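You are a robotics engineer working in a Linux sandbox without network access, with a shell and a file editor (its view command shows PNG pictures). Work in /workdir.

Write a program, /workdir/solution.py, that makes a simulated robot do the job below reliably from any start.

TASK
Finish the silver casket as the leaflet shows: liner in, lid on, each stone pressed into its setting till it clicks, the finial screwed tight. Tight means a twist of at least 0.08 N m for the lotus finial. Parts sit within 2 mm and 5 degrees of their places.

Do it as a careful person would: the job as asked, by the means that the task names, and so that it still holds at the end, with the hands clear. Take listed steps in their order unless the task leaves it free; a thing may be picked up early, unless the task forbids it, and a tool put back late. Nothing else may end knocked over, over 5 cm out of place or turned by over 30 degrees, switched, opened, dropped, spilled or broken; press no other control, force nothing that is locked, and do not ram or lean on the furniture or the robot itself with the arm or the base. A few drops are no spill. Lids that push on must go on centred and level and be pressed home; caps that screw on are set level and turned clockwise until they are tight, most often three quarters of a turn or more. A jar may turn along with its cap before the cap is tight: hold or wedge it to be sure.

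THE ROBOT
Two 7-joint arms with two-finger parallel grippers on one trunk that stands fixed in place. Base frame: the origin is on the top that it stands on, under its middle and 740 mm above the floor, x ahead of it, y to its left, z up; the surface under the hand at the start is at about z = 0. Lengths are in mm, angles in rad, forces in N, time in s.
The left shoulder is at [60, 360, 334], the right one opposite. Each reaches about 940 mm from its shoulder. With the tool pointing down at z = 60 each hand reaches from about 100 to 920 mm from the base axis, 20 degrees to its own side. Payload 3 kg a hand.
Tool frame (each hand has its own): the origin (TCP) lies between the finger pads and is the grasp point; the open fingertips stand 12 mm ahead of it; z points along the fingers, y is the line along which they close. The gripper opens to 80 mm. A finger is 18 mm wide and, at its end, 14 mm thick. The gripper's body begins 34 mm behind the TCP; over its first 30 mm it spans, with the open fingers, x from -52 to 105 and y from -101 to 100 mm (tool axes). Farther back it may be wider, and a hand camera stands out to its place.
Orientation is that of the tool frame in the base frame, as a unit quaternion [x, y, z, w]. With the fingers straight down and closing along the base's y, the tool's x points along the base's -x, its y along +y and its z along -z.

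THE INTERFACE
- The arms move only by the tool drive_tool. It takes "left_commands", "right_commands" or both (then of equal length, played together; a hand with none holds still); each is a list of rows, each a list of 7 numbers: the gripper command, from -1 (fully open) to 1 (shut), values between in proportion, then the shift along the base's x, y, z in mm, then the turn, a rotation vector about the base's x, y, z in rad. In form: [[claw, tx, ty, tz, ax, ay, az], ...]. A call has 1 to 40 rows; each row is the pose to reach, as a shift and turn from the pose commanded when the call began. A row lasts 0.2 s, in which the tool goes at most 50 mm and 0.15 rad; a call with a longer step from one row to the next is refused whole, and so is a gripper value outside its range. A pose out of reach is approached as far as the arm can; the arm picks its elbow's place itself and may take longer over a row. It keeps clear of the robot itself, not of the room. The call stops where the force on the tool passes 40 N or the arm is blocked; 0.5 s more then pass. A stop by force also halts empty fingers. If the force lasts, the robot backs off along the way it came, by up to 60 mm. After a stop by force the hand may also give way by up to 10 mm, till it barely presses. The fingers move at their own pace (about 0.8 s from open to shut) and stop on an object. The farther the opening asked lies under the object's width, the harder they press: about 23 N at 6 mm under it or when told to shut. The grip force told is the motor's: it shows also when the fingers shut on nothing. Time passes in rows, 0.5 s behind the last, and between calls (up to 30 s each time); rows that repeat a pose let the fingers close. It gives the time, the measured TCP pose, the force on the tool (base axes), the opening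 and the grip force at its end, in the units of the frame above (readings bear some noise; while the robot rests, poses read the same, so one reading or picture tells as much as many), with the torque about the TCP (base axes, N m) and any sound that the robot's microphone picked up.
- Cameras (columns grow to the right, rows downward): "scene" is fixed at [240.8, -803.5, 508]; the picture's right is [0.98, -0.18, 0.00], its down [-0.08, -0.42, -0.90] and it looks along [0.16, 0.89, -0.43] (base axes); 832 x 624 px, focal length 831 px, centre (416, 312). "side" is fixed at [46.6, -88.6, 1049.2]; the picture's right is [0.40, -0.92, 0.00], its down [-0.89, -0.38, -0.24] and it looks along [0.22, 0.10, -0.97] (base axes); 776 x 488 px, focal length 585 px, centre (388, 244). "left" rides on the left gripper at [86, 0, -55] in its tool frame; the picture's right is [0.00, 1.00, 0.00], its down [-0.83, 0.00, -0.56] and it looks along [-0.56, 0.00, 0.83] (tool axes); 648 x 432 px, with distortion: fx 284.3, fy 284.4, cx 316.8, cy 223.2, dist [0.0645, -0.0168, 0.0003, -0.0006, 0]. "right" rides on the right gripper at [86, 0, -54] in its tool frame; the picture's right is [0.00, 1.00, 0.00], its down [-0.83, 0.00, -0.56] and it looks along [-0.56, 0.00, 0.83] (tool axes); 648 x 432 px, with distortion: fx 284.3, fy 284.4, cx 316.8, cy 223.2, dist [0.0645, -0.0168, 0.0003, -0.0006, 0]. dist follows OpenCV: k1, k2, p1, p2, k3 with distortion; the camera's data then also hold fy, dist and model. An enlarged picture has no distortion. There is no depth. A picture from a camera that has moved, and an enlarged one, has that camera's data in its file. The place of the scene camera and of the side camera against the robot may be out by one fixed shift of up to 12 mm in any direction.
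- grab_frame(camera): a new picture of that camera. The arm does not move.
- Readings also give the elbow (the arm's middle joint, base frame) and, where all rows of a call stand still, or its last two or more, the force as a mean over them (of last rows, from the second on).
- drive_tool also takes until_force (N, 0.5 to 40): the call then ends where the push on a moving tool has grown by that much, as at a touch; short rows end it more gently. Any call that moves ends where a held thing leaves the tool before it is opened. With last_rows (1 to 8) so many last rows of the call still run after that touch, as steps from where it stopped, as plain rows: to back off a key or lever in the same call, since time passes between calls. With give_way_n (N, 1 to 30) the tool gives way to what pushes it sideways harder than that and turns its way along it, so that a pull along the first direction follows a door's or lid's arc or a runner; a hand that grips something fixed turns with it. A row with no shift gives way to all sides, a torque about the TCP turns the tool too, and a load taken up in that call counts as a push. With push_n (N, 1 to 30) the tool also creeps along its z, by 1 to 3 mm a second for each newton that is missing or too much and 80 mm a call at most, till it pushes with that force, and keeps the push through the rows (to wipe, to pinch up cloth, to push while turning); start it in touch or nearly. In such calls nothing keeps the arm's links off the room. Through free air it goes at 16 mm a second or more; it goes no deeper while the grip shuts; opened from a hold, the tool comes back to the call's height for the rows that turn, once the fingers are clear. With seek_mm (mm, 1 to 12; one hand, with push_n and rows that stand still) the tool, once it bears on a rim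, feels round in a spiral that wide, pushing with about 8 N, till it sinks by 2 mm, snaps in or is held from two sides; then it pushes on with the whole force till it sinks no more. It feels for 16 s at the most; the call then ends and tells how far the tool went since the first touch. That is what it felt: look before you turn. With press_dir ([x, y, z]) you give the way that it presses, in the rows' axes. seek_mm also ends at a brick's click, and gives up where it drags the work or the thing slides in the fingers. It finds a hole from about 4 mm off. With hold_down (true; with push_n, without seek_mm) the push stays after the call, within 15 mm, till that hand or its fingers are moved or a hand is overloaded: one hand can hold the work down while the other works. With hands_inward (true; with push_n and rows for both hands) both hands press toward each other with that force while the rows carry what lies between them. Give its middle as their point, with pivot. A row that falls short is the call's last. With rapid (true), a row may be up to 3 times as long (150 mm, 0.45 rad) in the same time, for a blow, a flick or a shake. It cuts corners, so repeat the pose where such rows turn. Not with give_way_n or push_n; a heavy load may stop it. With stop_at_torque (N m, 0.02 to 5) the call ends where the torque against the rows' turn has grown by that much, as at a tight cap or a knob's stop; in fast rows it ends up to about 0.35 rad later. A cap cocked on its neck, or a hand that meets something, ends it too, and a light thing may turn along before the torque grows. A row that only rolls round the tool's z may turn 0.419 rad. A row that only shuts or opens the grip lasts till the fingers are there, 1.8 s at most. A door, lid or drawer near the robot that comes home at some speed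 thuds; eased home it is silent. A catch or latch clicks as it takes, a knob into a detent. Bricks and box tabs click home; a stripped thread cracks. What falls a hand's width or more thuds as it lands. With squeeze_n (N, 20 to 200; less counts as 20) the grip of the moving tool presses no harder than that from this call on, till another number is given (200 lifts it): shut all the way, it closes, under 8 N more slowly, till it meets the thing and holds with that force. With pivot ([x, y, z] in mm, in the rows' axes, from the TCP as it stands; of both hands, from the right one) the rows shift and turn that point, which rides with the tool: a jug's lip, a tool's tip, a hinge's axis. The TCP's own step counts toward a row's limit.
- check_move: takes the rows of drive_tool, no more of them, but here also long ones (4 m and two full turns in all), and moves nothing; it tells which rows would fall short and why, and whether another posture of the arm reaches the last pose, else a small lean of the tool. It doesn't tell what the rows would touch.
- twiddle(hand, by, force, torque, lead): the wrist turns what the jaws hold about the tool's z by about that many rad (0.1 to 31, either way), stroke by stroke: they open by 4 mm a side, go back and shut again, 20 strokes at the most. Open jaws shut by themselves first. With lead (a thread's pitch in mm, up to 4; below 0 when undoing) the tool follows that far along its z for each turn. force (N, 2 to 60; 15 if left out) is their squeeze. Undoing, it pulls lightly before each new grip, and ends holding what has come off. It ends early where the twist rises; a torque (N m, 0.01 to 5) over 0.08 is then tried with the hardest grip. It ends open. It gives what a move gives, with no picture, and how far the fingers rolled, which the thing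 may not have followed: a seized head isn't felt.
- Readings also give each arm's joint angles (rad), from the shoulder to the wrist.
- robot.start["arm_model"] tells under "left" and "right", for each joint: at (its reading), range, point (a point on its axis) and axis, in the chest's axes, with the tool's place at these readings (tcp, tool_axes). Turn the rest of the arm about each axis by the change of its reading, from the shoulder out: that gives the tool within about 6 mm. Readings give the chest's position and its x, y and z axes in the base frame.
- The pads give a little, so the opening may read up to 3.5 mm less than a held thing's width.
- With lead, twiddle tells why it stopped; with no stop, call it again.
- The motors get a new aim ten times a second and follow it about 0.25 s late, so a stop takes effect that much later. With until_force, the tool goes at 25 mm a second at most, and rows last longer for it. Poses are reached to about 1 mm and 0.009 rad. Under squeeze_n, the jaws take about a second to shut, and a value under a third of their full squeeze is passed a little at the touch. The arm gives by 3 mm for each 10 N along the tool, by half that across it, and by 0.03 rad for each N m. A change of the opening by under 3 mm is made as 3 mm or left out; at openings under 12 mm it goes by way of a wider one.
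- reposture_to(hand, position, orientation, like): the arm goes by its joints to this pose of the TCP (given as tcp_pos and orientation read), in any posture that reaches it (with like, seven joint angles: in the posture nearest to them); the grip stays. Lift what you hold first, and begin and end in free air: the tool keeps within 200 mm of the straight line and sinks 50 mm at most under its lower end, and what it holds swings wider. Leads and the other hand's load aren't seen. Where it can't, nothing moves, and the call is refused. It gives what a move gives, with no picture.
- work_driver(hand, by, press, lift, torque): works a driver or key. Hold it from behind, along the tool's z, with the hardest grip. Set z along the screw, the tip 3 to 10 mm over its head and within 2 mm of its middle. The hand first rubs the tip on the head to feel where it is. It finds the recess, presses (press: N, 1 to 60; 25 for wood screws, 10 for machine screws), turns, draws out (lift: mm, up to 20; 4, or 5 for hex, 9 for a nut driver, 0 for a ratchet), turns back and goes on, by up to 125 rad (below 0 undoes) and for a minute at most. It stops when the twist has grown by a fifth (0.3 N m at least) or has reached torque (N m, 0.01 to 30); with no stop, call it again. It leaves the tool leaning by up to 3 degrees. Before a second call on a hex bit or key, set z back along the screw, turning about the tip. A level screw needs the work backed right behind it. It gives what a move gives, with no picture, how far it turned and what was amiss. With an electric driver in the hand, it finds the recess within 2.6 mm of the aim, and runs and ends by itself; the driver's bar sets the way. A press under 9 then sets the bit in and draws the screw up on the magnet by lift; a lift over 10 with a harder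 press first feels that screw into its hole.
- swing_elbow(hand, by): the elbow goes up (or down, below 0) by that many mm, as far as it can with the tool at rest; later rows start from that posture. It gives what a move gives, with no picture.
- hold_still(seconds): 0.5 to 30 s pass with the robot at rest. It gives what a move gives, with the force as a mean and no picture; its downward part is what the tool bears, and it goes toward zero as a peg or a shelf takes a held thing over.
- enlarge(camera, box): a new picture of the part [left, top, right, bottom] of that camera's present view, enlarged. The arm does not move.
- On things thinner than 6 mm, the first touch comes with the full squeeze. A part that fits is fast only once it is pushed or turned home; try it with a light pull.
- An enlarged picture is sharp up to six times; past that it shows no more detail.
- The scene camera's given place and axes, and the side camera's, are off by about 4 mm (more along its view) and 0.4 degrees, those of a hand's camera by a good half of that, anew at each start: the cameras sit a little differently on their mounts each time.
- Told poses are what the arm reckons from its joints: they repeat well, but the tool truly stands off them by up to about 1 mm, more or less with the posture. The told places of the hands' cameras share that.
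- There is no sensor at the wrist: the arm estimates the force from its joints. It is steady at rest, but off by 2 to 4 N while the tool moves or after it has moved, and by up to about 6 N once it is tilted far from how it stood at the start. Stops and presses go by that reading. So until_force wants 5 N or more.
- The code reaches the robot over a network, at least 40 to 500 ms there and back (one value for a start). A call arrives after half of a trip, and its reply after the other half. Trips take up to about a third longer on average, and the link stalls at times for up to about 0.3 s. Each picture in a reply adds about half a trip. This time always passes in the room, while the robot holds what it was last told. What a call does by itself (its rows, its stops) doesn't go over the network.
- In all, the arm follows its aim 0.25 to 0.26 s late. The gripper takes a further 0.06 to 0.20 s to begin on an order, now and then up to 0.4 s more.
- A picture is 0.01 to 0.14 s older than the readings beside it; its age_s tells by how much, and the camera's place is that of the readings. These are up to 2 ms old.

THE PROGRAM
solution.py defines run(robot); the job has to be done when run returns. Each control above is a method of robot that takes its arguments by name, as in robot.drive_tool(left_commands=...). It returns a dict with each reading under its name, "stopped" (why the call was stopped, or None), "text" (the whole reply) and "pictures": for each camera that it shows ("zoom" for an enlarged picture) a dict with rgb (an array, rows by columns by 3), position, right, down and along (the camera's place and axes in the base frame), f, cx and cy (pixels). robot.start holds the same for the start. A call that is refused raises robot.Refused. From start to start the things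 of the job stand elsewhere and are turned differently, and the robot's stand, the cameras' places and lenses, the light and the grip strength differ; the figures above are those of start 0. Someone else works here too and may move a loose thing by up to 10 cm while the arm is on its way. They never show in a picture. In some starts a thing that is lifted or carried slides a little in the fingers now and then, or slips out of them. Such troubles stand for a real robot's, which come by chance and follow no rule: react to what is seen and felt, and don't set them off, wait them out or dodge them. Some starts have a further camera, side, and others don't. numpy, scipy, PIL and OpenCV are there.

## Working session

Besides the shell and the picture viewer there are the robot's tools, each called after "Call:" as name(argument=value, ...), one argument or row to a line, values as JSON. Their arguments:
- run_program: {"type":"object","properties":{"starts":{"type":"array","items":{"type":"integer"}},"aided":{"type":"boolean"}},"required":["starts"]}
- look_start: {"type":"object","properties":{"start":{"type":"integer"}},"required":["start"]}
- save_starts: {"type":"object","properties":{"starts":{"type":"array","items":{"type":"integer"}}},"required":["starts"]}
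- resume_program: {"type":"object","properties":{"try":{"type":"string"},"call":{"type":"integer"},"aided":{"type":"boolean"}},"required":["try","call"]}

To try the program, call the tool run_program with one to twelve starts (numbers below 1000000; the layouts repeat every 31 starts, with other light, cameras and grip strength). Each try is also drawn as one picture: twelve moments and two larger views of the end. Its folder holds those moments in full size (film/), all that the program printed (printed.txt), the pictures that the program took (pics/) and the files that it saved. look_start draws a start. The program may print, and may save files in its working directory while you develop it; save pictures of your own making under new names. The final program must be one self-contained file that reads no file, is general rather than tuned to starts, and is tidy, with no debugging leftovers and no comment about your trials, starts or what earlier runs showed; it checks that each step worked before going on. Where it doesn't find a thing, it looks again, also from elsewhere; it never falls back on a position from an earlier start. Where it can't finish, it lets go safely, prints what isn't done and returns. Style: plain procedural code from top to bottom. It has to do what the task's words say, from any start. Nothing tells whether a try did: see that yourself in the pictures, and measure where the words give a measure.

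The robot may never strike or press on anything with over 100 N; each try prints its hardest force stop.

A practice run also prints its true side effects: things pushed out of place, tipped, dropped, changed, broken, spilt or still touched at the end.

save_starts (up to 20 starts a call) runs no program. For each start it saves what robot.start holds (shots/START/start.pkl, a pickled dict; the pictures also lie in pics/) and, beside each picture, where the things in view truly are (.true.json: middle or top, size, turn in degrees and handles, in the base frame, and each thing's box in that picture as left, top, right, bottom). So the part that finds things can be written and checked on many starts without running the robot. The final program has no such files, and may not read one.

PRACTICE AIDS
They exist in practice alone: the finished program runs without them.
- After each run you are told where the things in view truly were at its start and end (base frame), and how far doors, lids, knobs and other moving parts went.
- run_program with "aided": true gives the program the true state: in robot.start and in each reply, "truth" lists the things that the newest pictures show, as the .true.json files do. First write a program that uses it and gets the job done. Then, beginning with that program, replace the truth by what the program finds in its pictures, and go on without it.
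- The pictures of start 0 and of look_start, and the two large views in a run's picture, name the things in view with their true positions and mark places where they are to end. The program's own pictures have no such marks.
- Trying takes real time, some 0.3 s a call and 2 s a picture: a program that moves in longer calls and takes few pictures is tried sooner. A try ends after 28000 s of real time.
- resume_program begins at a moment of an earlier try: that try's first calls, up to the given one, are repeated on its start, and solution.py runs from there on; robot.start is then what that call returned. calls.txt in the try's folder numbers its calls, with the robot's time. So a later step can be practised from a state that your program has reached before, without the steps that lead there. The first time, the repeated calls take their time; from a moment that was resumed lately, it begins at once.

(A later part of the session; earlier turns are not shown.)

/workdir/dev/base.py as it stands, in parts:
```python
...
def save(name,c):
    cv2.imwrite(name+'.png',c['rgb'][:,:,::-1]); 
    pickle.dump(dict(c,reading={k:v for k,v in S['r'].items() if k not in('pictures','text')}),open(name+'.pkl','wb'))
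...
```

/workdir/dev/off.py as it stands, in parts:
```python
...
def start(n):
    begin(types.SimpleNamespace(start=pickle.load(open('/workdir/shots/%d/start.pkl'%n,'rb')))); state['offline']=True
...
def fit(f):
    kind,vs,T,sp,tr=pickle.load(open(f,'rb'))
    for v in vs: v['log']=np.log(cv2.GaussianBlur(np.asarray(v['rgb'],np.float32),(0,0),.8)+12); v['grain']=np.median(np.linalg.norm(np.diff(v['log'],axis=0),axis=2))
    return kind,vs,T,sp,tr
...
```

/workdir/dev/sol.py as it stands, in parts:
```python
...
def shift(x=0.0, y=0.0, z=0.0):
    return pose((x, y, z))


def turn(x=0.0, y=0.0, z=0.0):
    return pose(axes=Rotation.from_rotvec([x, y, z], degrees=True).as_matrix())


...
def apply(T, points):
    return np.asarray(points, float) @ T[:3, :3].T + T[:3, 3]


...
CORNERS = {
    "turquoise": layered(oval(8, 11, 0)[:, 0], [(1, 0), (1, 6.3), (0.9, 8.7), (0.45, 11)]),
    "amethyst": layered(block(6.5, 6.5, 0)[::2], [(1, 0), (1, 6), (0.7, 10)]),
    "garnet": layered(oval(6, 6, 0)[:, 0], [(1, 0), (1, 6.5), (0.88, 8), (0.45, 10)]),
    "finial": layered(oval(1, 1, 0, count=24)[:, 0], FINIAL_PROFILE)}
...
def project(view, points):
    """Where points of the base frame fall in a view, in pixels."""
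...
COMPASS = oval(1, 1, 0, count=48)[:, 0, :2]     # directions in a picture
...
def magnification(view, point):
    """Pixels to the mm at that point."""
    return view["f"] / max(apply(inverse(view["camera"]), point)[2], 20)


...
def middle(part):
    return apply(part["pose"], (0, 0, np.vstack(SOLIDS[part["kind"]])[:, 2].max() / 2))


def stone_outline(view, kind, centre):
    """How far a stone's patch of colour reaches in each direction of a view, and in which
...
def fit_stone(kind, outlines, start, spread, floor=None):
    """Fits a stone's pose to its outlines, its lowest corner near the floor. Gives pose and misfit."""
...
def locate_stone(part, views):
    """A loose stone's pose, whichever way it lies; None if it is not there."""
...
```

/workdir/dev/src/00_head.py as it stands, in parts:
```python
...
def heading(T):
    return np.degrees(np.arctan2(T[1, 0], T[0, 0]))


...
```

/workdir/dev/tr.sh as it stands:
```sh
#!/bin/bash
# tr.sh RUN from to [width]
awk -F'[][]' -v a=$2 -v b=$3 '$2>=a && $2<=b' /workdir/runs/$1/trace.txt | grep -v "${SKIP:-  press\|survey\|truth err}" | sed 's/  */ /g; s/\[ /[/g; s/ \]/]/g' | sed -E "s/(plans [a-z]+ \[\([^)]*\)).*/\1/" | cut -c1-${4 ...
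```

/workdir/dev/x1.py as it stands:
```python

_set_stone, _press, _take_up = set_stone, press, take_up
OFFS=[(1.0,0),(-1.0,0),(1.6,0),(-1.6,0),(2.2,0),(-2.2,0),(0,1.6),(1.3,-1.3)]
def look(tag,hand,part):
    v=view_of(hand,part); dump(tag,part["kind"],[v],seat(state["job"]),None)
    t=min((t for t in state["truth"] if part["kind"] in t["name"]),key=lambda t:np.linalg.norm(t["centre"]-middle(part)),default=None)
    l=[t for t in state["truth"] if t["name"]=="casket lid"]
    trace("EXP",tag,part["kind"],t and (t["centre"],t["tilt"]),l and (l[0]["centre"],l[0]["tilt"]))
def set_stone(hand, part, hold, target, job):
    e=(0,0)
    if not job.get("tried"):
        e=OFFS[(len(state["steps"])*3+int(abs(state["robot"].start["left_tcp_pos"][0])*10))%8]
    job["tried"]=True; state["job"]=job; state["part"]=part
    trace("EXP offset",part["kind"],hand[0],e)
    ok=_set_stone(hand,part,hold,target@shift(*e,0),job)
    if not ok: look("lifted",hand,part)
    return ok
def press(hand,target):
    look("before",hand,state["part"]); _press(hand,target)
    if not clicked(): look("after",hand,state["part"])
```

Call:
run_program(
  starts=[8,9,13,15,16,17,18,20,21,22],
  aided=true,
)

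```text
start 8: the program ran to its end; ended at 1399 s after 905 calls; force stops 0; side effects: none; picture: runs/028_start8/film.png
truly, at the start (base frame, mm): velvet liner middle [347.0, 276.0, 14.0], turned 115.0 degrees; casket lid middle [186.0, 365.0, 16.0], turned -103.0 degrees; oval turquoise middle [455.0, -4.0, 6.0], turned 167.0 degrees; oval turquoise middle [234.0, 201.0, 6.0], turned -154.0 degrees; square amethyst middle [357.0, 47.0, 5.0], turned 131.0 degrees; square amethyst middle [296.0, -162.0, 13.0], turned 61.0 degrees; round garnet middle [321.0, -254.0, 5.0], turned -150.0 degrees; round garnet middle [89.0, -95.0, 5.0], turned 100.0 degrees; round garnet middle [164.0, -202.0, 5.0], turned -9.0 degrees; round garnet middle [142.0, -153.0, 5.0], turned -54.0 degrees; lotus finial middle [162.0, 68.0, 11.0], turned -136.0 degrees; leaflet middle [564.0, -510.0, 133.0], turned -90.0 degrees; leaflet middle [587.0, 6.0, 133.0], turned -91.0 degrees; teal-stone link middle [353.0, -342.0, 25.0], turned -90.0 degrees; teal-stone link middle [293.0, -342.0, 25.0], turned -90.0 degrees; sorting board middle [357.0, -136.0, 4.0], turned -102.0 degrees
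truly, at the end (base frame, mm): velvet liner middle [262.0, 61.0, 30.0], turned -90.0 degrees; casket lid middle [262.0, 60.0, 62.0], turned -90.0 degrees; oval turquoise middle [262.0, 91.0, 62.0], turned -90.0 degrees; oval turquoise middle [262.0, 29.0, 62.0], turned 90.0 degrees; square amethyst middle [591.0, 326.0, 5.0], turned 150.0 degrees; square amethyst middle [234.0, 60.0, 61.0], turned 180.0 degrees; round garnet middle [321.0, -254.0, 5.0], turned -150.0 degrees; round garnet middle [89.0, -95.0, 5.0], turned 100.0 degrees; round garnet middle [164.0, -202.0, 5.0], turned -9.0 degrees; round garnet middle [142.0, -153.0, 5.0], turned -54.0 degrees; lotus finial middle [162.0, 68.0, 11.0], turned -136.0 degrees; file tray middle [130.0, 690.0, 7.0], turned -90.0 degrees; hand file middle [309.0, 584.0, 8.0], turned 8.0 degrees
Stopped: no loose amethyst is to be seen. Not done: amethyst, garnet, garnet, garnet, garnet, finial

start 9: the program ran to its end; ended at 1994 s after 1395 calls; force stops 0; side effects: none; picture: runs/028_start9/film.png
truly, at the start (base frame, mm): velvet liner middle [115.0, 135.0, 14.0], turned 157.0 degrees; casket lid middle [306.0, 289.0, 16.0], turned 111.0 degrees; oval turquoise middle [440.0, -44.0, 6.0], turned -41.0 degrees; oval turquoise middle [207.0, -134.0, 14.0], turned -56.0 degrees; square amethyst middle [366.0, 137.0, 5.0], turned -112.0 degrees; square amethyst middle [210.0, 184.0, 5.0], turned 156.0 degrees; round garnet middle [108.0, -206.0, 5.0], turned -7.0 degrees; round garnet middle [164.0, -23.0, 5.0], turned 157.0 degrees; round garnet middle [264.0, -234.0, 5.0], turned 180.0 degrees; round garnet middle [169.0, -60.0, 5.0], turned 16.0 degrees; lotus finial middle [242.0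, -83.0, 19.0], turned 19.0 degrees; leaflet middle [607.0, 111.0, 133.0], turned -93.0 degrees; teal-stone link middle [353.0, -342.0, 25.0], turned -90.0 degrees; teal-stone link middle [293.0, -342.0, 25.0], turned -90.0 degrees; leaflet middle [564.0, -510.0, 133.0], turned -90.0 degrees; link rest middle [290.0, -342.0, 7.0], turned -90.0 degrees
truly, at the end (base frame, mm): velvet liner middle [263.0, 60.0, 30.0], turned 90.0 degrees; casket lid middle [263.0, 61.0, 62.0], turned 91.0 degrees; oval turquoise middle [262.0, 92.0, 62.0], turned -89.0 degrees; oval turquoise middle [263.0, 30.0, 62.0], turned -89.0 degrees; square amethyst middle [291.0, 61.0, 61.0], turned -179.0 degrees; square amethyst middle [235.0, 60.0, 61.0], turned 91.0 degrees; round garnet middle [234.0, 14.0, 61.0], turned -74.0 degrees; round garnet middle [291.0, 107.0, 61.0], turned 54.0 degrees; round garnet middle [292.0, 15.0, 61.0], turned -174.0 degrees; round garnet middle [233.0, 106.0, 61.0], turned 172.0 degrees; lotus finial middle [263.0, 61.0, 87.0], turned -81.0 degrees; silver casket middle [263.0, 60.0, 32.0], turned -90.0 degrees; sorting board middle [283.0, -125.0, 4.0], turned -90.0 degrees; leaflet middle [607.0, 111.0, 133.0], turned -93.0 degrees

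start 13: the program ran to its end; ended at 1668 s after 1012 calls; force stops 0; side effects: none; picture: runs/028_start13/film.png
truly, at the start (base frame, mm): velvet liner middle [255.0, 202.0, 14.0], turned 5.0 degrees; casket lid middle [46.0, 164.0, 16.0], turned 140.0 degrees; oval turquoise middle [245.0, -315.0, 6.0], turned 152.0 degrees; oval turquoise middle [265.0, -234.0, 14.0], turned 165.0 degrees; square amethyst middle [335.0, -206.0, 5.0], turned -153.0 degrees; square amethyst middle [248.0, -168.0, 13.0], turned 125.0 degrees; round garnet middle [83.0, -126.0, 5.0], turned 81.0 degrees; round garnet middle [393.0, -208.0, 5.0], turned 65.0 degrees; round garnet middle [359.0, -225.0, 5.0], turned -83.0 degrees; round garnet middle [167.0, -154.0, 13.0], turned 124.0 degrees; lotus finial middle [376.0, -67.0, 11.0], turned -43.0 degrees; leaflet middle [557.0, 76.0, 133.0], turned -92.0 degrees; leaflet middle [514.0, -560.0, 133.0], turned -90.0 degrees; teal-stone link middle [303.0, -392.0, 25.0], turned -90.0 degrees; teal-stone link middle [243.0, -392.0, 25.0], turned -90.0 degrees; link rest middle [240.0, -392.0, 7.0], turned -90.0 degrees
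truly, at the end (base frame, mm): velvet liner middle [213.0, 9.0, 30.0], turned 90.0 degrees; casket lid middle [212.0, 10.0, 62.0], turned 90.0 degrees; oval turquoise middle [212.0, -21.0, 62.0], turned -91.0 degrees; oval turquoise middle [212.0, 41.0, 62.0], turned -90.0 degrees; square amethyst middle [367.0, 10.0, 5.0], turned 140.0 degrees; square amethyst middle [248.0, -168.0, 13.0], turned 125.0 degrees; round garnet middle [83.0, -126.0, 5.0], turned 81.0 degrees; round garnet middle [393.0, -208.0, 5.0], turned 65.0 degrees; round garnet middle [359.0, -225.0, 5.0], turned -83.0 degrees; round garnet middle [167.0, -154.0, 13.0], turned 124.0 degrees; lotus finial middle [328.0, -44.0, 10.0], turned 65.0 degrees; leaflet middle [557.0, 76.0, 133.0], turned -92.0 degrees; silver casket middle [212.0, 10.0, 32.0], turned -90.0 degrees; sorting board middle [233.0, -175.0, 4.0], turned -90.0 degrees
Stopped: the amethyst would not go in its place. Not done: amethyst, amethyst, garnet, garnet, garnet, garnet, finial

start 15: the program ran to its end; ended at 1717 s after 1188 calls; force stops 0; side effects: none; picture: runs/028_start15/film.png
truly, at the start (base frame, mm): velvet liner middle [390.0, 66.0, 14.0], turned 44.0 degrees; casket lid middle [374.0, 241.0, 16.0], turned 28.0 degrees; oval turquoise middle [311.0, -305.0, 6.0], turned 71.0 degrees; oval turquoise middle [209.0, -123.0, 14.0], turned -2.0 degrees; square amethyst middle [400.0, -138.0, 5.0], turned 70.0 degrees; square amethyst middle [166.0, -190.0, 5.0], turned 108.0 degrees; round garnet middle [444.0, -166.0, 5.0], turned -27.0 degrees; round garnet middle [400.0, -79.0, 5.0], turned -114.0 degrees; round garnet middle [235.0, -236.0, 13.0], turned -30.0 degrees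; round garnet middle [400.0, -46.0, 5.0], turned -80.0 degrees; lotus finial middle [121.0, -171.0, 11.0], turned -45.0 degrees; leaflet middle [600.0, -75.0, 133.0], turned -94.0 degrees; teal-stone link middle [353.0, -392.0, 25.0], turned -90.0 degrees; teal-stone link middle [293.0, -392.0, 25.0], turned -90.0 degrees; leaflet middle [564.0, -560.0, 133.0], turned -90.0 degrees; link rest middle [290.0, -392.0, 7.0], turned -90.0 degrees
truly, at the end (base frame, mm): velvet liner middle [263.0, 11.0, 30.0], turned 91.0 degrees; casket lid middle [263.0, 10.0, 62.0], turned 91.0 degrees; oval turquoise middle [263.0, -21.0, 62.0], turned 95.0 degrees; oval turquoise middle [262.0, 41.0, 62.0], turned -90.0 degrees; square amethyst middle [235.0, 10.0, 61.0], turned -89.0 degrees; square amethyst middle [291.0, 11.0, 61.0], turned -89.0 degrees; round garnet middle [291.0, 57.0, 61.0], turned 8.0 degrees; round garnet middle [235.0, -36.0, 61.0], turned 9.0 degrees; round garnet middle [293.0, -35.0, 61.0], turned 2.0 degrees; round garnet middle [233.0, 56.0, 61.0], turned -80.0 degrees; lotus finial middle [263.0, 10.0, 87.0], turned 97.0 degrees; silver casket middle [263.0, 10.0, 32.0], turned -89.0 degrees; sorting board middle [283.0, -175.0, 4.0], turned -90.0 degrees; leaflet middle [600.0, -75.0, 133.0], turned -94.0 degrees

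start 16: the program ran to its end; ended at 312 s after 183 calls; force stops 0; side effects: none; picture: runs/028_start16/film.png
truly, at the start (base frame, mm): velvet liner middle [380.0, 195.0, 14.0], turned 102.0 degrees; casket lid middle [347.0, 329.0, 16.0], turned 9.0 degrees; oval turquoise middle [152.0, -110.0, 6.0], turned 161.0 degrees; oval turquoise middle [287.0, 199.0, 6.0], turned 4.0 degrees; square amethyst middle [118.0, -4.0, 5.0], turned 38.0 degrees; square amethyst middle [323.0, -182.0, 13.0], turned 41.0 degrees; round garnet middle [366.0, 30.0, 5.0], turned -40.0 degrees; round garnet middle [185.0, 38.0, 5.0], turned -114.0 degrees; round garnet middle [413.0, -178.0, 5.0], turned -10.0 degrees; round garnet middle [428.0, -18.0, 5.0], turned -70.0 degrees; lotus finial middle [343.0, -228.0, 11.0], turned 91.0 degrees; leaflet middle [562.0, 18.0, 133.0], turned -90.0 degrees; teal-stone link middle [353.0, -342.0, 25.0], turned -90.0 degrees; leaflet middle [564.0, -510.0, 133.0], turned -90.0 degrees; teal-stone link middle [293.0, -342.0, 25.0], turned -90.0 degrees; sorting board middle [303.0, -122.0, 4.0], turned -89.0 degrees
truly, at the end (base frame, mm): velvet liner middle [352.0, -484.0, 25.0], turned 112.0 degrees; casket lid middle [347.0, 329.0, 16.0], turned 9.0 degrees; oval turquoise middle [152.0, -110.0, 6.0], turned 161.0 degrees; oval turquoise middle [287.0, 199.0, 6.0], turned 4.0 degrees; square amethyst middle [118.0, -4.0, 5.0], turned 38.0 degrees; square amethyst middle [323.0, -182.0, 13.0], turned 41.0 degrees; round garnet middle [366.0, 30.0, 5.0], turned -40.0 degrees; round garnet middle [185.0, 38.0, 5.0], turned -114.0 degrees; round garnet middle [413.0, -178.0, 5.0], turned -10.0 degrees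; round garnet middle [428.0, -18.0, 5.0], turned -70.0 degrees; lotus finial middle [343.0, -228.0, 11.0], turned 91.0 degrees; file tray middle [130.0, 690.0, 7.0], turned -90.0 degrees; hand file middle [309.0, 584.0, 8.0], turned 8.0 degrees
Stopped: no loose liner is to be seen. Not done: liner, lid, turquoise, turquoise, amethyst, amethyst, garnet, garnet, garnet, garnet, finial

start 17: the program ran to its end; ended at 1288 s after 834 calls; force stops 0; side effects: none; picture: runs/028_start17/film.png
truly, at the start (base frame, mm): velvet liner middle [391.0, 204.0, 14.0], turned 43.0 degrees; casket lid middle [198.0, 275.0, 16.0], turned -37.0 degrees; oval turquoise middle [363.0, 37.0, 6.0], turned 179.0 degrees; oval turquoise middle [134.0, 15.0, 6.0], turned -74.0 degrees; square amethyst middle [404.0, -69.0, 5.0], turned -150.0 degrees; square amethyst middle [140.0, -78.0, 5.0], turned 59.0 degrees; round garnet middle [266.0, -141.0, 13.0], turned -104.0 degrees; round garnet middle [411.0, 21.0, 5.0], turned -168.0 degrees; round garnet middle [488.0, -138.0, 5.0], turned 85.0 degrees; round garnet middle [245.0, -245.0, 5.0], turned -147.0 degrees; lotus finial middle [387.0, -219.0, 11.0], turned 158.0 degrees; leaflet middle [607.0, 113.0, 133.0], turned -86.0 degrees; teal-stone link middle [353.0, -342.0, 25.0], turned -90.0 degrees; leaflet middle [564.0, -510.0, 133.0], turned -90.0 degrees; teal-stone link middle [293.0, -342.0, 25.0], turned -90.0 degrees; link rest middle [290.0, -342.0, 7.0], turned -90.0 degrees
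truly, at the end (base frame, mm): velvet liner middle [264.0, 60.0, 30.0], turned 90.0 degrees; casket lid middle [264.0, 60.0, 62.0], turned -90.0 degrees; oval turquoise middle [264.0, 29.0, 62.0], turned 92.0 degrees; oval turquoise middle [264.0, 91.0, 62.0], turned -90.0 degrees; square amethyst middle [292.0, 60.0, 61.0], turned -180.0 degrees; square amethyst middle [236.0, 60.0, 61.0], turned 90.0 degrees; round garnet middle [266.0, -141.0, 13.0], turned -104.0 degrees; round garnet middle [293.0, 106.0, 61.0], turned -63.0 degrees; round garnet middle [503.0, -55.0, 5.0], turned 82.0 degrees; round garnet middle [235.0, 106.0, 61.0], turned -97.0 degrees; lotus finial middle [387.0, -219.0, 11.0], turned 158.0 degrees; leaflet middle [607.0, 113.0, 133.0], turned -86.0 degrees; sorting board middle [283.0, -125.0, 4.0], turned -90.0 degrees; silver casket middle [264.0, 59.0, 32.0], turned -90.0 degrees; teal-stone link middle [353.0, -342.0, 25.0], turned -90.0 degrees; teal-stone link middle [293.0, -342.0, 25.0], turned -90.0 degrees
Stopped: the garnet lies where neither hand can take it up. Not done: garnet, garnet, finial

start 18: the program ran to its end; ended at 738 s after 388 calls; force stops 0; side effects: none; picture: runs/028_start18/film.png
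truly, at the start (base frame, mm): velvet liner middle [337.0, 210.0, 14.0], turned -104.0 degrees; casket lid middle [231.0, 372.0, 16.0], turned 12.0 degrees; oval turquoise middle [172.0, -179.0, 6.0], turned 37.0 degrees; oval turquoise middle [362.0, -6.0, 14.0], turned -107.0 degrees; square amethyst middle [310.0, 86.0, 5.0], turned -79.0 degrees; square amethyst middle [176.0, 280.0, 5.0], turned -25.0 degrees; round garnet middle [295.0, -225.0, 5.0], turned 174.0 degrees; round garnet middle [413.0, -122.0, 5.0], turned -94.0 degrees; round garnet middle [409.0, -181.0, 5.0], turned -10.0 degrees; round garnet middle [226.0, -125.0, 13.0], turned -103.0 degrees; lotus finial middle [307.0, -49.0, 19.0], turned -56.0 degrees; leaflet middle [500.0, 170.0, 133.0], turned -89.0 degrees; leaflet middle [514.0, -460.0, 133.0], turned -90.0 degrees; teal-stone link middle [303.0, -292.0, 25.0], turned -90.0 degrees; teal-stone link middle [243.0, -292.0, 25.0], turned -90.0 degrees; link rest middle [240.0, -292.0, 7.0], turned -90.0 degrees
truly, at the end (base frame, mm): velvet liner middle [212.0, 111.0, 30.0], turned 90.0 degrees; casket lid middle [349.0, -421.0, 16.0], turned 28.0 degrees; oval turquoise middle [172.0, -179.0, 6.0], turned 37.0 degrees; oval turquoise middle [362.0, -6.0, 14.0], turned -107.0 degrees; square amethyst middle [310.0, 86.0, 5.0], turned -79.0 degrees; square amethyst middle [176.0, 280.0, 5.0], turned -25.0 degrees; round garnet middle [295.0, -225.0, 5.0], turned 174.0 degrees; round garnet middle [413.0, -122.0, 5.0], turned -94.0 degrees; round garnet middle [409.0, -181.0, 5.0], turned -10.0 degrees; round garnet middle [226.0, -125.0, 13.0], turned -103.0 degrees; lotus finial middle [307.0, -49.0, 19.0], turned -56.0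 degrees; hand file middle [259.0, 634.0, 8.0], turned 8.0 degrees; file tray middle [80.0, 740.0, 7.0], turned -90.0 degrees; leaflet middle [544.0, 780.0, 133.0], turned -90.0 degrees
Stopped: no loose lid is to be seen. Not done: lid, turquoise, turquoise, amethyst, amethyst, garnet, garnet, garnet, garnet, finial

start 20: the program ran to its end; ended at 1300 s after 868 calls; force stops 0; side effects: none; picture: runs/028_start20/film.png
truly, at the start (base frame, mm): velvet liner middle [164.0, 190.0, 14.0], turned 70.0 degrees; casket lid middle [401.0, 262.0, 16.0], turned -52.0 degrees; oval turquoise middle [301.0, 136.0, 6.0], turned -155.0 degrees; oval turquoise middle [123.0, -46.0, 6.0], turned -37.0 degrees; square amethyst middle [112.0, -136.0, 5.0], turned 14.0 degrees; square amethyst middle [142.0, 70.0, 5.0], turned -143.0 degrees; round garnet middle [256.0, -291.0, 5.0], turned 108.0 degrees; round garnet middle [318.0, -274.0, 5.0], turned -90.0 degrees; round garnet middle [141.0, -4.0, 5.0], turned 175.0 degrees; round garnet middle [88.0, -94.0, 5.0], turned -163.0 degrees; lotus finial middle [218.0, -306.0, 11.0], turned -75.0 degrees; leaflet middle [542.0, -43.0, 133.0], turned -89.0 degrees; teal-stone link middle [353.0, -392.0, 25.0], turned -90.0 degrees; leaflet middle [564.0, -560.0, 133.0], turned -90.0 degrees; teal-stone link middle [293.0, -392.0, 25.0], turned -90.0 degrees; link rest middle [290.0, -392.0, 7.0], turned -90.0 degrees
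truly, at the end (base frame, mm): velvet liner middle [263.0, 9.0, 30.0], turned -89.0 degrees; casket lid middle [263.0, 10.0, 62.0], turned 91.0 degrees; oval turquoise middle [263.0, -22.0, 62.0], turned -92.0 degrees; oval turquoise middle [262.0, 41.0, 62.0], turned 95.0 degrees; square amethyst middle [291.0, 10.0, 61.0], turned 92.0 degrees; square amethyst middle [235.0, 9.0, 61.0], turned 1.0 degrees; round garnet middle [235.0, -37.0, 61.0], turned 150.0 degrees; round garnet middle [293.0, -36.0, 61.0], turned -162.0 degrees; round garnet middle [233.0, 55.0, 61.0], turned -52.0 degrees; round garnet middle [291.0, 56.0, 61.0], turned -72.0 degrees; lotus finial middle [263.0, 10.0, 87.0], turned -40.0 degrees; silver casket middle [263.0, 10.0, 32.0], turned -89.0 degrees; sorting board middle [283.0, -175.0, 4.0], turned -90.0 degrees; leaflet middle [542.0, -43.0, 133.0], turned -89.0 degrees

start 21: the program ran to its end; ended at 2381 s after 1405 calls; force stops 0; side effects: none; picture: runs/028_start21/film.png
truly, at the start (base frame, mm): velvet liner middle [379.0, 175.0, 14.0], turned 174.0 degrees; casket lid middle [386.0, 377.0, 16.0], turned -22.0 degrees; oval turquoise middle [383.0, -224.0, 6.0], turned -108.0 degrees; oval turquoise middle [35.0, -107.0, 6.0], turned -131.0 degrees; square amethyst middle [123.0, 101.0, 5.0], turned -18.0 degrees; square amethyst middle [427.0, -211.0, 5.0], turned 148.0 degrees; round garnet middle [374.0, 70.0, 5.0], turned 33.0 degrees; round garnet middle [377.0, -118.0, 13.0], turned 68.0 degrees; round garnet middle [292.0, -263.0, 5.0], turned -131.0 degrees; round garnet middle [173.0, -2.0, 5.0], turned -140.0 degrees; lotus finial middle [173.0, -250.0, 11.0], turned -130.0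 degrees; leaflet middle [578.0, 19.0, 133.0], turned -95.0 degrees; leaflet middle [564.0, -510.0, 133.0], turned -90.0 degrees; teal-stone link middle [353.0, -342.0, 25.0], turned -90.0 degrees; teal-stone link middle [293.0, -342.0, 25.0], turned -90.0 degrees; link rest middle [290.0, -342.0, 7.0], turned -90.0 degrees
truly, at the end (base frame, mm): velvet liner middle [262.0, 60.0, 30.0], turned 89.0 degrees; casket lid middle [263.0, 59.0, 62.0], turned -91.0 degrees; oval turquoise middle [263.0, 90.0, 62.0], turned -94.0 degrees; oval turquoise middle [262.0, 28.0, 62.0], turned 93.0 degrees; square amethyst middle [235.0, 60.0, 61.0], turned 179.0 degrees; square amethyst middle [291.0, 59.0, 61.0], turned -89.0 degrees; round garnet middle [291.0, 13.0, 61.0], turned -134.0 degrees; round garnet middle [233.0, 14.0, 61.0], turned -37.0 degrees; round garnet middle [292.0, 105.0, 61.0], turned 158.0 degrees; round garnet middle [234.0, 106.0, 61.0], turned -142.0 degrees; lotus finial middle [331.0, -97.0, 25.0], turned -54.0 degrees; silver casket middle [263.0, 60.0, 32.0], turned -91.0 degrees; sorting board middle [300.0, -116.0, 4.0], turned -90.0 degrees
Stopped: the finial lies where neither hand can take it up. Not done: finial

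start 22: the program ran to its end; ended at 812 s after 550 calls; force stops 0; side effects: none; picture: runs/028_start22/film.png
truly, at the start (base frame, mm): velvet liner middle [227.0, 329.0, 14.0], turned -93.0 degrees; casket lid middle [143.0, 490.0, 16.0], turned 170.0 degrees; oval turquoise middle [119.0, 179.0, 6.0], turned -35.0 degrees; oval turquoise middle [163.0, 203.0, 6.0], turned 151.0 degrees; square amethyst middle [382.0, -158.0, 5.0], turned -134.0 degrees; square amethyst middle [150.0, -62.0, 5.0], turned 13.0 degrees; round garnet middle [367.0, 125.0, 5.0], turned 91.0 degrees; round garnet middle [431.0, 167.0, 5.0], turned -101.0 degrees; round garnet middle [399.0, -44.0, 5.0], turned 76.0 degrees; round garnet middle [476.0, -69.0, 5.0], turned -157.0 degrees; lotus finial middle [391.0, 313.0, 11.0], turned 85.0 degrees; leaflet middle [559.0, 202.0, 133.0], turned -92.0 degrees; sorting board middle [283.0, -25.0, 4.0], turned -90.0 degrees; hand file middle [309.0, 684.0, 8.0], turned 8.0 degrees; teal-stone link middle [353.0, -242.0, 25.0], turned -90.0 degrees; silver casket middle [263.0, 160.0, 32.0], turned -90.0 degrees
truly, at the end (base frame, mm): velvet liner middle [263.0, 159.0, 30.0], turned 90.0 degrees; casket lid middle [110.0, -162.0, 16.0], turned 24.0 degrees; oval turquoise middle [119.0, 179.0, 6.0], turned -35.0 degrees; oval turquoise middle [163.0, 203.0, 6.0], turned 151.0 degrees; square amethyst middle [382.0, -158.0, 5.0], turned -134.0 degrees; square amethyst middle [150.0, -62.0, 5.0], turned 13.0 degrees; round garnet middle [367.0, 125.0, 5.0], turned 91.0 degrees; round garnet middle [431.0, 167.0, 5.0], turned -101.0 degrees; round garnet middle [399.0, -44.0, 5.0], turned 76.0 degrees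; round garnet middle [476.0, -69.0, 5.0], turned -157.0 degrees; lotus finial middle [391.0, 313.0, 11.0], turned 85.0 degrees; teal-stone link middle [233.0, -242.0, 25.0], turned -90.0 degrees; teal-stone link middle [293.0, -242.0, 25.0], turned -90.0 degrees; link rest middle [290.0, -242.0, 7.0], turned -90.0 degrees; sorting board middle [283.0, -25.0, 4.0], turned -90.0 degrees; teal-stone link middle [353.0, -242.0, 25.0], turned -90.0 degrees
Stopped: the lid would not go in its place. Not done: lid, turquoise, turquoise, amethyst, amethyst, garnet, garnet, garnet, garnet, finial
```

```bash
cd /workdir; ls -d runs/028*
```

```text
runs/028_start13
runs/028_start15
runs/028_start16
runs/028_start17
runs/028_start18
runs/028_start20
runs/028_start21
runs/028_start22
runs/028_start8
runs/028_start9
```

```bash
cd /workdir; for n in 16 18; do echo "=== $n"; SKIP="  press\|truth err\|calib\|EXP" dev/tr.sh 028_start$n 60 2000 150 | tail -32; done
```

```text
=== 16
[70] survey [('boa', 0.79, 300, -124), ('tur', 0.68, 286, 202), ('lin', 0.67, 378, 194), ('tur', 0.64, 150, -108), ('gar', 0.62, 424, -18), ('gar', 0.
[95] shape casket [262.25 60.78 0.99 89.91 0.81] [0.75, 0.74, 0.74]
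[95] plan liner [378. 194. 14.] ('r', 0.8, True, 12, 0, 0, 26)
[102] no clear swing right [378. 194. 150.] 360
[117] shape liner [377.61 194.93 0.88 102.14 0.27] [0.78]
[117] plan liner [377.67 194.94 14.88] ('r', 0.1, True, 12, 0, 0, 26)
[131] gripped liner width 2.5 off [0.49 0.05 0.02]
[132] slipped
[139] !! drive_tool thud 
[155] no clear swing right [170. -760. 430.] 360
[187] survey [('boa', 0.82, 300, -124), ('tur', 0.69, 286, 200), ('gar', 0.62, 410, -180), ('tur', 0.61, 150, -108), ('gar', 0.58, 426, -18), ('ame', 
[243] survey [('boa', 0.79, 300, -124), ('tur', 0.67, 286, 202), ('tur', 0.63, 150, -108), ('gar', 0.62, 424, -18), ('gar', 0.59, 184, 38), ('gar', 0.
[278] no clear swing right [170. -760. 430.] 360
[311] survey [('boa', 0.82, 300, -124), ('tur', 0.69, 286, 200), ('gar', 0.63, 410, -180), ('tur', 0.62, 150, -108), ('gar', 0.58, 426, -18), ('ame', 
=== 18
[164] in hand liner moved (tool axes) [-0.62 0.07 0.45] [-0.15 0.08 0.04] 0.78 True
[176] box going down False [0.2 0.02 3.97] [-1. -3.2 2.3]
[181] box down liner [-0.1 -0.08 -1.03] [-0.2 -0.1 1.8]
[184] plan lid [230. 372. 16.] ('r', 6.1, False, 345, 47, 47, 36)
[204] shape lid [230.65 372. -0.23 11.92 0.13] [0.77]
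[204] plan lid [230.68 372.01 15.77] ('r', 6.1, False, 345, 47, 47, 36)
[221] gripped lid width 15.4 off [-0.15 -0.3 -0.09]
[224] slipped
[235] !! drive_tool thud 
[253] no clear swing right [170. -760. 430.] 360
[288] survey [('boa', 0.76, 288, -62), ('tur', 0.68, 170, -176), ('tur', 0.65, 364, -6), ('gar', 0.6, 412, -124), ('gar', 0.59, 294, -226), ('gar', 0.
[288] plan lid [258. 582. 16.] None
[309] shape lid [258.05 583.42 -0.14 7.22 0.28] [0.13, 0.08, 0.19]
[309] shape lid [259.96 586.38 3.9 11.98 3.25] [0.05, 0.12, 0.11]
[370] survey [('boa', 0.75, 288, -62), ('tur', 0.63, 168, -178), ('tur', 0.6, 364, -6), ('gar', 0.59, 412, -122), ('gar', 0.59, 408, -180), ('ame', 0.
[370] plan lid [216. 582. 16.] None
[391] shape lid [222.37 580.17 -0.51 5.53 0.36] [0.06, 0.07, 0.06]
[391] shape lid [214.76 590.34 -11.41 -0.52 7.59] [0.07, 0.06, 0.09]
[424] no clear swing right [170. -760. 430.] 360
[460] survey [('boa', 0.76, 288, -62), ('tur', 0.68, 170, -176), ('tur', 0.65, 364, -6), ('gar', 0.61, 412, -124), ('gar', 0.6, 294, -224), ('gar', 0.
[489] swing refused right [170. -760. 430.] [-1.3 -0.46 -0. 2.28 -0. 1.32 -0.] it found no way there; nothing moved
[499] swivel right drive_tool [169.5 -759.8 429.5] [-0.31 -0.69 -0.77 2.26 -0.46 1.44 0.42]
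[522] survey [('boa', 0.75, 288, -62), ('tur', 0.61, 168, -178), ('tur', 0.61, 364, -6), ('ame', 0.59, 176, 280), ('gar', 0.59, 408, -180), ('gar', 0.
[522] plan lid [200. 582. 16.] None
[543] shape lid [204.7 582.18 -0.51 0.11 1.28] [0.07, 0.07, 0.08]
[543] shape lid [194.96 581.45 -1.2 -0.67 5.77] [0.09, 0.08, 0.08]
[553] swivel right reposture_to [342.8 -419.1 276.8] [-0.16 -0.35 0.01 2.56 -0.08 1.51 -0.12]
[574] no clear swing right [170. -760. 430.] 360
[610] survey [('boa', 0.76, 288, -62), ('tur', 0.68, 170, -176), ('tur', 0.66, 364, -6), ('gar', 0.6, 294, -226), ('gar', 0.6, 412, -122), ('gar', 0.5
[667] survey [('boa', 0.75, 288, -62), ('tur', 0.65, 168, -178), ('gar', 0.61, 408, -182), ('tur', 0.61, 364, -6), ('gar', 0.58, 412, -124), ('ame', 0
[702] no clear swing right [170. -760. 430.] 360
[737] survey [('boa', 0.76, 288, -62), ('tur', 0.68, 170, -176), ('tur', 0.65, 364, -6), ('gar', 0.59, 294, -226), ('gar', 0.59, 412, -122), ('gar', 0
```

```bash
cd /workdir && grep -n -E " 2(1[89]|2[0-9]|3[0-6])\.[0-9]+ s" runs/028_start18/calls.txt | cut -c1-260; ls runs/028_start18 | grep -v pkl; ls runs/028_start18/film; grep -h "gripped" runs/02[68]*/trace.txt | awk '{print $3, $5}' | sort | uniq -c | awk '{printf "%s:%s x%s, ", $2,$3,$1}'
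```

```text
110:110 219.3 s drive_tool
111:111 220.7 s drive_tool
112:112 222.3 s drive_tool
113:113 223.7 s drive_tool
114:114 225.6 s drive_tool
115:115 227.1 s drive_tool
116:116 228.5 s drive_tool
117:117 232.0 s reposture_to
118:118 232.5 s check_move
119:119 234.6 s drive_tool
120:120 235.2 s grab_frame
calls.txt
film
film.png
pics
printed.txt
solution.py
trace.txt
00_0s.png
01_27s.png
02_52s.png
03_104s.png
04_134s.png
05_176s.png
06_224s.png
07_283s.png
08_355s.png
09_499s.png
10_625s.png
11_738s.png
amethyst:11.7 x8, amethyst:11.8 x16, amethyst:11.9 x10, amethyst:12.0 x11, amethyst:12.1 x3, amethyst:12.2 x16, finial:19.5 x2, finial:19.7 x7, finial:19.8 x6, finial:20.0 x1, finial:20.1 x1, finial:20.6 x1, finial:20.8 x1, garnet:10.1 x12, garnet:10.2 x2, garnet:10.3 x6, garnet:10.4 x15, garnet:10.5 x2, garnet:10.6 x9, garnet:10.8 x4, garnet:10.9 x1, garnet:11.5 x1, lid:14.8 x1, lid:14.9 x1, lid:15.0 x5, lid:15.1 x20, lid:15.2 x2, lid:15.3 x1, lid:15.4 x1, liner:2.5 x1, liner:5.3 x1, liner:5.9 x7, liner:6.0 x7, liner:6.1 x3, turquoise:14.0 x1, turquoise:14.2 x1, turquoise:14.4 x1, turquoise:14.6 x3, turquoise:15.7 x1, turquoise:19.8 x1, turquoise:19.9 x1, turquoise:20.0 x3, turquoise:20.2 x11, turquoise:20.3 x4, turquoise:20.4 x3, turquoise:20.5 x12, turquoise:20.6 x1, turquoise:20.7 x4, turquoise:20.8 x3, 
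```

```bash
cd /workdir && grep -B3 -A1 "slipped" runs/028*/trace.txt | grep -v "truth err\|survey\|swivel" | sed 's/runs.028_start//; s/.trace.txt//; s/  */ /g' | cut -c1-140 | grep -B1 -A1 slipped | grep -v "^--" | head -90
```

```text
16-[131] gripped liner width 2.5 off [0.49 0.05 0.02]
16:[132] slipped
16-[139] !! drive_tool thud 
18-[221] gripped lid width 15.4 off [-0.15 -0.3 -0.09]
18:[224] slipped
18-[235] !! drive_tool thud 
8-[384] !! reposture_to thud stopped (right hand): the held thing left the tool; the commanded pose is now the measured one
8:[384] slipped
8-[405] no clear swing right [ 170. -760. 430.] 360
8-[907] !! drive_tool thud stopped in row 4 (right hand): the held thing left the tool; the commanded pose is now the measured 
8:[907] slipped
8-[998] !! drive_tool thud stopped in row 3 (left hand): the held thing left the tool; the commanded pose is now the measured o
8:[998] slipped
8-[1023] no clear swing right [ 170. -760. 430.] 360
9-[1132] !! reposture_to thud stopped (right hand): the held thing left the tool; the commanded pose is now the measured one
9:[1132] slipped
```

```bash
cd /workdir && python3 - <<'E'
from PIL import Image
im=Image.open('runs/028_start18/film/06_224s.png'); print(im.size)
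im.save('v/a.png')
E
grep -h -B3 "gripped lid" runs/02[68]*/trace.txt | grep "plan lid" | sed 's/.*(//' | cut -d, -f3,5 | sort | uniq -c
```

```text
(640, 400)
     14  False, 0
      1  False, 30
      3  False, 47
      2  False, 55
     11  True, 0
```

View /workdir/v/a.png

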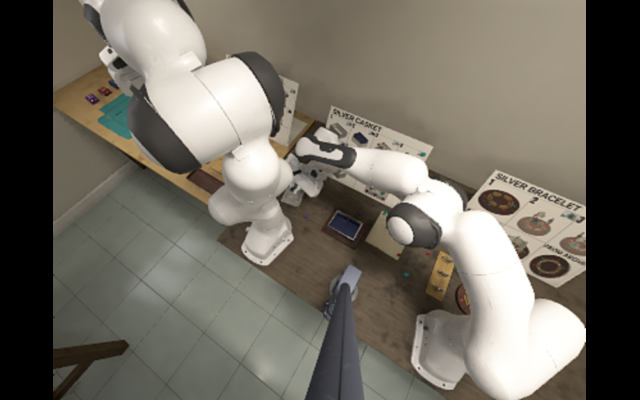

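```bash
cd /workdir && export SKIP="  press\|truth err\|calib\|survey\|swivel"; echo == 8; dev/tr.sh 028_start8 860 1130 130 | head -24; echo == 13; dev/tr.sh 028_start13 0 2000 130 | grep -A400 -m1 "plan amethyst" | grep -v "stone amethyst" | head -40
```

```text
== 8
[861] gripped amethyst width 12.2 off [0.04 0.11 0.02]
[877] put down [280.53 292.06 0.54 89.97 0.23] tilt 47
[877] plan amethyst [280.51 292.08 5.54] ('r', 1.7, True, 180, 0, 0, 23)
[886] cannot reach right [230.6 291.8 59.9] row 1 (row 1: the arm would meet the other arm; short by 5.0 mm and 0.0 rad; no clear 
[891] stone amethyst [277.25 293.02 3.65 0.46 52.2] floor 0 [(0, 0.19), (52, 0.12), (100, 0.17), (178, 0.15)]
[891] plan amethyst [281.2 293.02 6.71] ('r', 6.6, False, 180, -10, 30, 23)
[903] gripped amethyst width 12.0 off [-0.04 -0.53 -0.01]
[907] !! drive_tool thud stopped in row 4 (right hand): the held thing left the tool; the commanded pose is now the measured 
[907] slipped
[950] plan amethyst [298. -162. 13.] ('l', 1.0, True, 270, 0, 0, 23)
[969] stone amethyst [297.34 -161.52 8.52 -28.67 0.06] floor 8 [(0, 0.37), (38, 0.34), (140, 0.33), (140, 0.33)]
[969] plan amethyst [297.34 -161.51 13.52] ('l', 2.0, True, 241, 0, 0, 23)
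[977] stone amethyst [297.64 -161.26 8.57 61.42 0.06] floor 8 [(0, 0.33), (65, 0.35), (121, 0.34), (146, 0.3)]
[977] plan amethyst [297.64 -161.26 13.57] ('l', 1.0, True, 241, 0, 0, 23)
[993] gripped amethyst width 12.0 off [-0.14 0.36 -0.46]
[998] !! drive_tool thud stopped in row 3 (left hand): the held thing left the tool; the commanded pose is now the measured o
[998] slipped
[1023] no clear swing right [170. -760. 430.] 360
[1055] plan amethyst [296. -162. 13.] ('l', 1.0, True, 270, 0, 0, 23)
[1073] stone amethyst [296.29 -161.57 8.37 61.08 0.06] floor 8 [(0, 0.19), (5, 0.17), (118, 0.3), (177, 0.22)]
[1073] plan amethyst [296.29 -161.56 13.37] ('l', 2.0, True, 241, 0, 0, 23)
[1081] stone amethyst [296.56 -161.33 8.5 -118.88 0.07] floor 8 [(0, 0.19), (8, 0.14), (117, 0.26), (176, 0.21)]
[1081] plan amethyst [296.57 -161.32 13.5] ('l', 1.0, True, 241, 0, 0, 23)
[1094] gripped amethyst width 12.0 off [0.24 0.22 -0.59]
== 13
[636] plan amethyst [336. -206. 5.] ('l', 1.2, True, 180, 0, 0, 23)
[650] plan amethyst [332.87 -204.17 6.88] ('l', 7.6, False, 192, 0, 0, 26)
[658] plan amethyst [333.08 -204.37 4.17] ('l', 20.0, False, 12, -20, 55, 26)
[675] plan amethyst [336.35 -205.45 6.58] ('l', 7.6, False, 192, 0, 0, 26)
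[691] plan amethyst [332.83 -204.51 4.13] ('l', 19.9, False, 12, -20, 55, 26)
[708] plan amethyst [335.88 -205.71 7.26] ('l', 7.6, False, 192, 0, 0, 26)
[724] plan amethyst [332.64 -204.42 7.06] ('l', 6.6, False, 192, 0, 0, 26)
[735] gripped amethyst width 11.9 off [-0.24 0.32 0.05]
[754] put down [361.72 -123.39 1.86 -159.85 0.35] tilt 0
[754] plan amethyst [361.71 -123.36 6.86] ('l', 0.7, True, 20, 0, 0, 23)
[763] plan amethyst [360.38 -123.98 6.91] ('l', 4.4, False, 20, 0, 0, 23)
[774] gripped amethyst width 12.2 off [0.13 -0.34 -0.13]
[791] put down [360.94 106.98 2.03 160.12 12.73] tilt 0
[791] plan amethyst [359.92 107.39 6.91] ('l', 5.1, False, 340, 0, 0, 23)
[800] plan amethyst [358.9 107.08 4.39] ('l', 17.5, False, 340, 0, 55, 23)
[815] gripped amethyst width 12.2 off [-0.27 -0.09 -0.19]
[831] put down [333.96 56.3 9.95 -89.8 137.29] tilt 44.0
[831] plan amethyst [330.57 56.26 6.28] ('l', 13.9, False, 0, 10, 55, 23)
[844] plan amethyst [326.84 56.17 6.71] ('l', 5.0, False, 360, 10, 10, 23)
[857] gripped amethyst width 11.9 off [-0.37 0.26 -0.33]
[872] put down [360.77 107.57 1.75 159.72 6.87] tilt 10
[872] plan amethyst [360.22 107.83 6.72] ('l', 4.6, False, 340, 0, 0, 23)
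[880] plan amethyst [359.51 107.37 6.87] ('l', 5.6, False, 339, 0, 0, 23)
[894] gripped amethyst width 12.2 off [-0.38 0.15 0.02]
[909] put down [369.79 7.32 1.88 -129.7 16.6] tilt 0
[909] plan amethyst [368.74 8.3 6.67] ('l', 5.2, False, 320, 0, 0, 23)
[918] plan amethyst [368.28 7.17 6.6] ('l', 4.8, False, 320, 0, 0, 23)
[930] gripped amethyst width 12.2 off [-0.21 0.19 0.01]
[942] put down [368.27 6.69 1.74 119.82 13.77] tilt 0
[942] plan amethyst [367.59 7.67 6.6] ('l', 4.9, False, 300, 0, 0, 23)
[950] plan amethyst [367.64 6.59 6.52] ('l', 4.9, False, 299, 0, 0, 23)
[962] gripped amethyst width 12.2 off [-0.2 -0.1 0.3]
[978] put down [360.91 107.7 1.65 160.69 12.85] tilt 0
[978] plan amethyst [359.92 108.21 6.52] ('l', 5.0, False, 340, 0, 0, 23)
[987] plan amethyst [359.19 107.92 4.15] ('l', 17.5, False, 340, 0, 55, 23)
[999] gripped amethyst width 12.2 off [0.05 0.06 -0.03]
[1015] put down [333.27 55.99 10.14 89.84 137.74] tilt 44.0
[1015] plan amethyst [329.9 55.98 6.44] ('l', 14.0, False, 360, 10, 55, 23)
[1028] plan amethyst [325.98 56.19 4.64] ('l', 17.1, False, 179, -20, 55, 23)
[1045] plan amethyst [326.27 57.92 7.14] ('l', 6.9, False, 180, -10, 30, 23)
```

```bash
cd /workdir/dev && cat > t_st.py <<'E'
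from off import *
import sol,sys; sol.dump=lambda *a: None
start(13); tiles=[]
for f in sys.argv[1:]:
    f=glob.glob('/workdir/runs/%s*_stone_*'%f)[0]
    kind,vs,T,sp,tr=fit(f); p=dict(kind=kind,pose=T); t=min((t for t in tr if kind in t['name']),key=lambda t:np.linalg.norm(t['centre']-middle(p)))
    R=locate_stone(p,vs); print(t['centre'],t['tilt'],t['yaw'],t['size'])
    os_=[stone_outline(v,kind,middle(p)) for v in vs]
    U,m=fit_stone(kind,[o for o in os_ if o],shift(*t['centre'])@turn(z=t['yaw'])@shift(z=-5),[5,5,5,.3,.3,30])
    for v,o in zip(vs,os_):
        c=project(v,apply(U,(0,0,5))); r=int(14*magnification(v,U[:3,3])); k=300/(2*r)
        im=cv2.resize(cv2.getRectSubPix(v['rgb'][:,:,::-1].copy(),(2*r,2*r),tuple(map(float,c))),(300,300),interpolation=cv2.INTER_CUBIC); im=np.clip(im*1.5,0,255).astype(np.uint8)
        M=lambda u:tuple(int(x) for x in ((u-c)*k+149.5)*8)
        for u in project(v,apply(U,CORNERS[kind])): cv2.circle(im,M(u),12,(0,255,0),-1,cv2.LINE_AA,3)
        if o:
            for i in range(48): cv2.circle(im,M(np.linalg.solve(COMPASS[[i,i-1]],o['reach'][[i,i-1]])),10,(0,255,255),-1,cv2.LINE_AA,3)
        tiles.append(im)
tiles+=[0*tiles[0]]*(-len(tiles)%4)
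cv2.imwrite('/workdir/v/a.png',np.vstack([np.hstack(tiles[i:i+4]) for i in range(0,len(tiles),4)]))
E
python3 t_st.py 028_start13/fit_0763 028_start13/fit_0799 028_start13/fit_0657 028_start8/fit_0891 028_start8/fit_0969 028_start8/fit_107 2>&1 | cut -c1-150
```

```text
Traceback (most recent call last):
  File "/workdir/dev/t_st.py", line 5, in <module>
    f=glob.glob('/workdir/runs/%s*_stone_*'%f)[0]
      ~~~~~~~~~~~~~~~~~~~~~~~~~~~~~~~~~~~~~~~~^^^
IndexError: list index out of range
```

View /workdir/v/a.png

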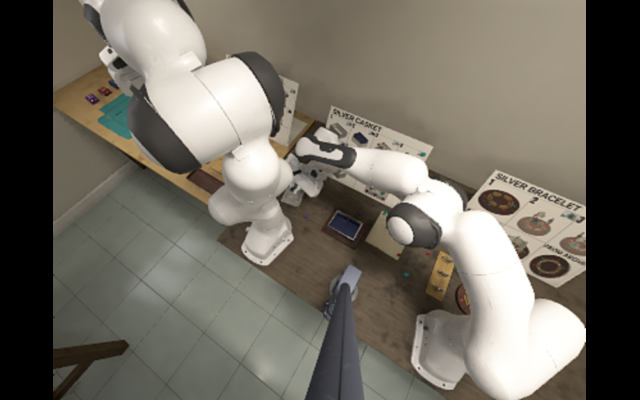

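```bash
cd /workdir/dev && python3 t_st.py 028_start13/fit_076 028_start13/fit_0[78][90] 028_start13/fit_065 028_start8/fit_089 028_start8/fit_096 028_start8/fit_107 2>&1 | cut -c1-150
```

```text
Traceback (most recent call last):
  File "/workdir/dev/t_st.py", line 6, in <module>
    kind,vs,T,sp,tr=fit(f); p=dict(kind=kind,pose=T); t=min((t for t in tr if kind in t['name']),key=lambda t:np.linalg.norm(t['centre']-middle(p)))
                                                        ~~~^^^^^^^^^^^^^^^^^^^^^^^^^^^^^^^^^^^^^^^^^^^^^^^^^^^^^^^^^^^^^^^^^^^^^^^^^^^^^^^^^^^^^^^^^
ValueError: min() iterable argument is empty
```

View /workdir/v/a.png

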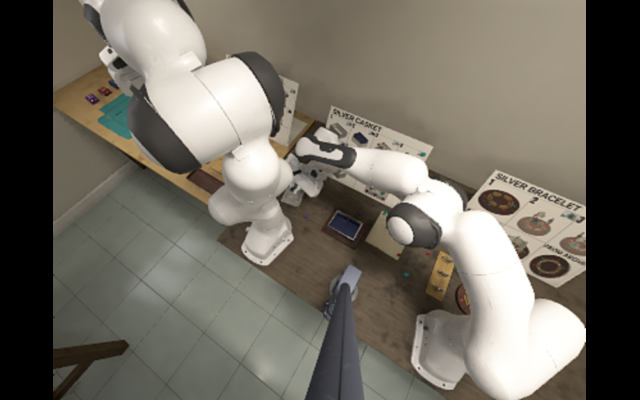

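```bash
cd /workdir/dev && python3 - <<'E'
s=open('t_st.py').read()
s=s.replace("key=lambda t:np.linalg.norm(t['centre']-middle(p)))","key=lambda t:np.linalg.norm(t['centre']-middle(p)),default=dict(centre=middle(p),tilt=None,yaw=heading(T),size=None))")
open('t_st.py','w').write(s)
E
python3 t_st.py 028_start13/fit_076 028_start13/fit_0[78][90] 028_start13/fit_065 028_start8/fit_089 028_start8/fit_096 028_start8/fit_107 2>&1 | cut -c1-150
```

```text
[0] stone amethyst [ 361.43 -123.65    2.03 -160.21   12.78] floor 0 [(0, 0.18), (13, 0.08), (126, 0.17), (177, 0.09)]
[ 361.71 -123.36    6.86] None -159.8517667882842 None
[0] stone amethyst [ 358.83  107.13    9.39 -109.86  178.96] floor 0 [(0, 0.18), (16, 0.1), (129, 0.15), (179, 0.08)]
[359.0, 107.0, 5.0] 180 -20.0 [13.0, 13.0, 10.0]
[0] stone amethyst [ 333.29 -204.32    9.17 -152.76  177.51] floor 0 [(0, 0.19), (10, 0.13), (129, 0.2), (178, 0.1)]
[335.0, -206.0, 5.0] 180 -153.0 [13.0, 13.0, 10.0]
[0] stone amethyst [277.25 293.02   3.65   0.46  52.2 ] floor 0 [(0, 0.19), (52, 0.12), (100, 0.17), (178, 0.15)]
[280.0, 292.0, 5.0] 0 -180.0 [13.0, 13.0, 10.0]
[0] stone amethyst [ 297.34 -161.52    8.52  -28.67    0.06] floor 8 [(0, 0.37), (38, 0.34), (140, 0.33), (140, 0.33)]
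[296.0, -162.0, 13.0] 0 61.0 [13.0, 13.0, 10.0]
[0] stone amethyst [ 296.29 -161.57    8.37   61.08    0.06] floor 8 [(0, 0.19), (5, 0.17), (118, 0.3), (177, 0.22)]
[295.0, -163.0, 13.0] 0 61.0 [13.0, 13.0, 10.0]
```

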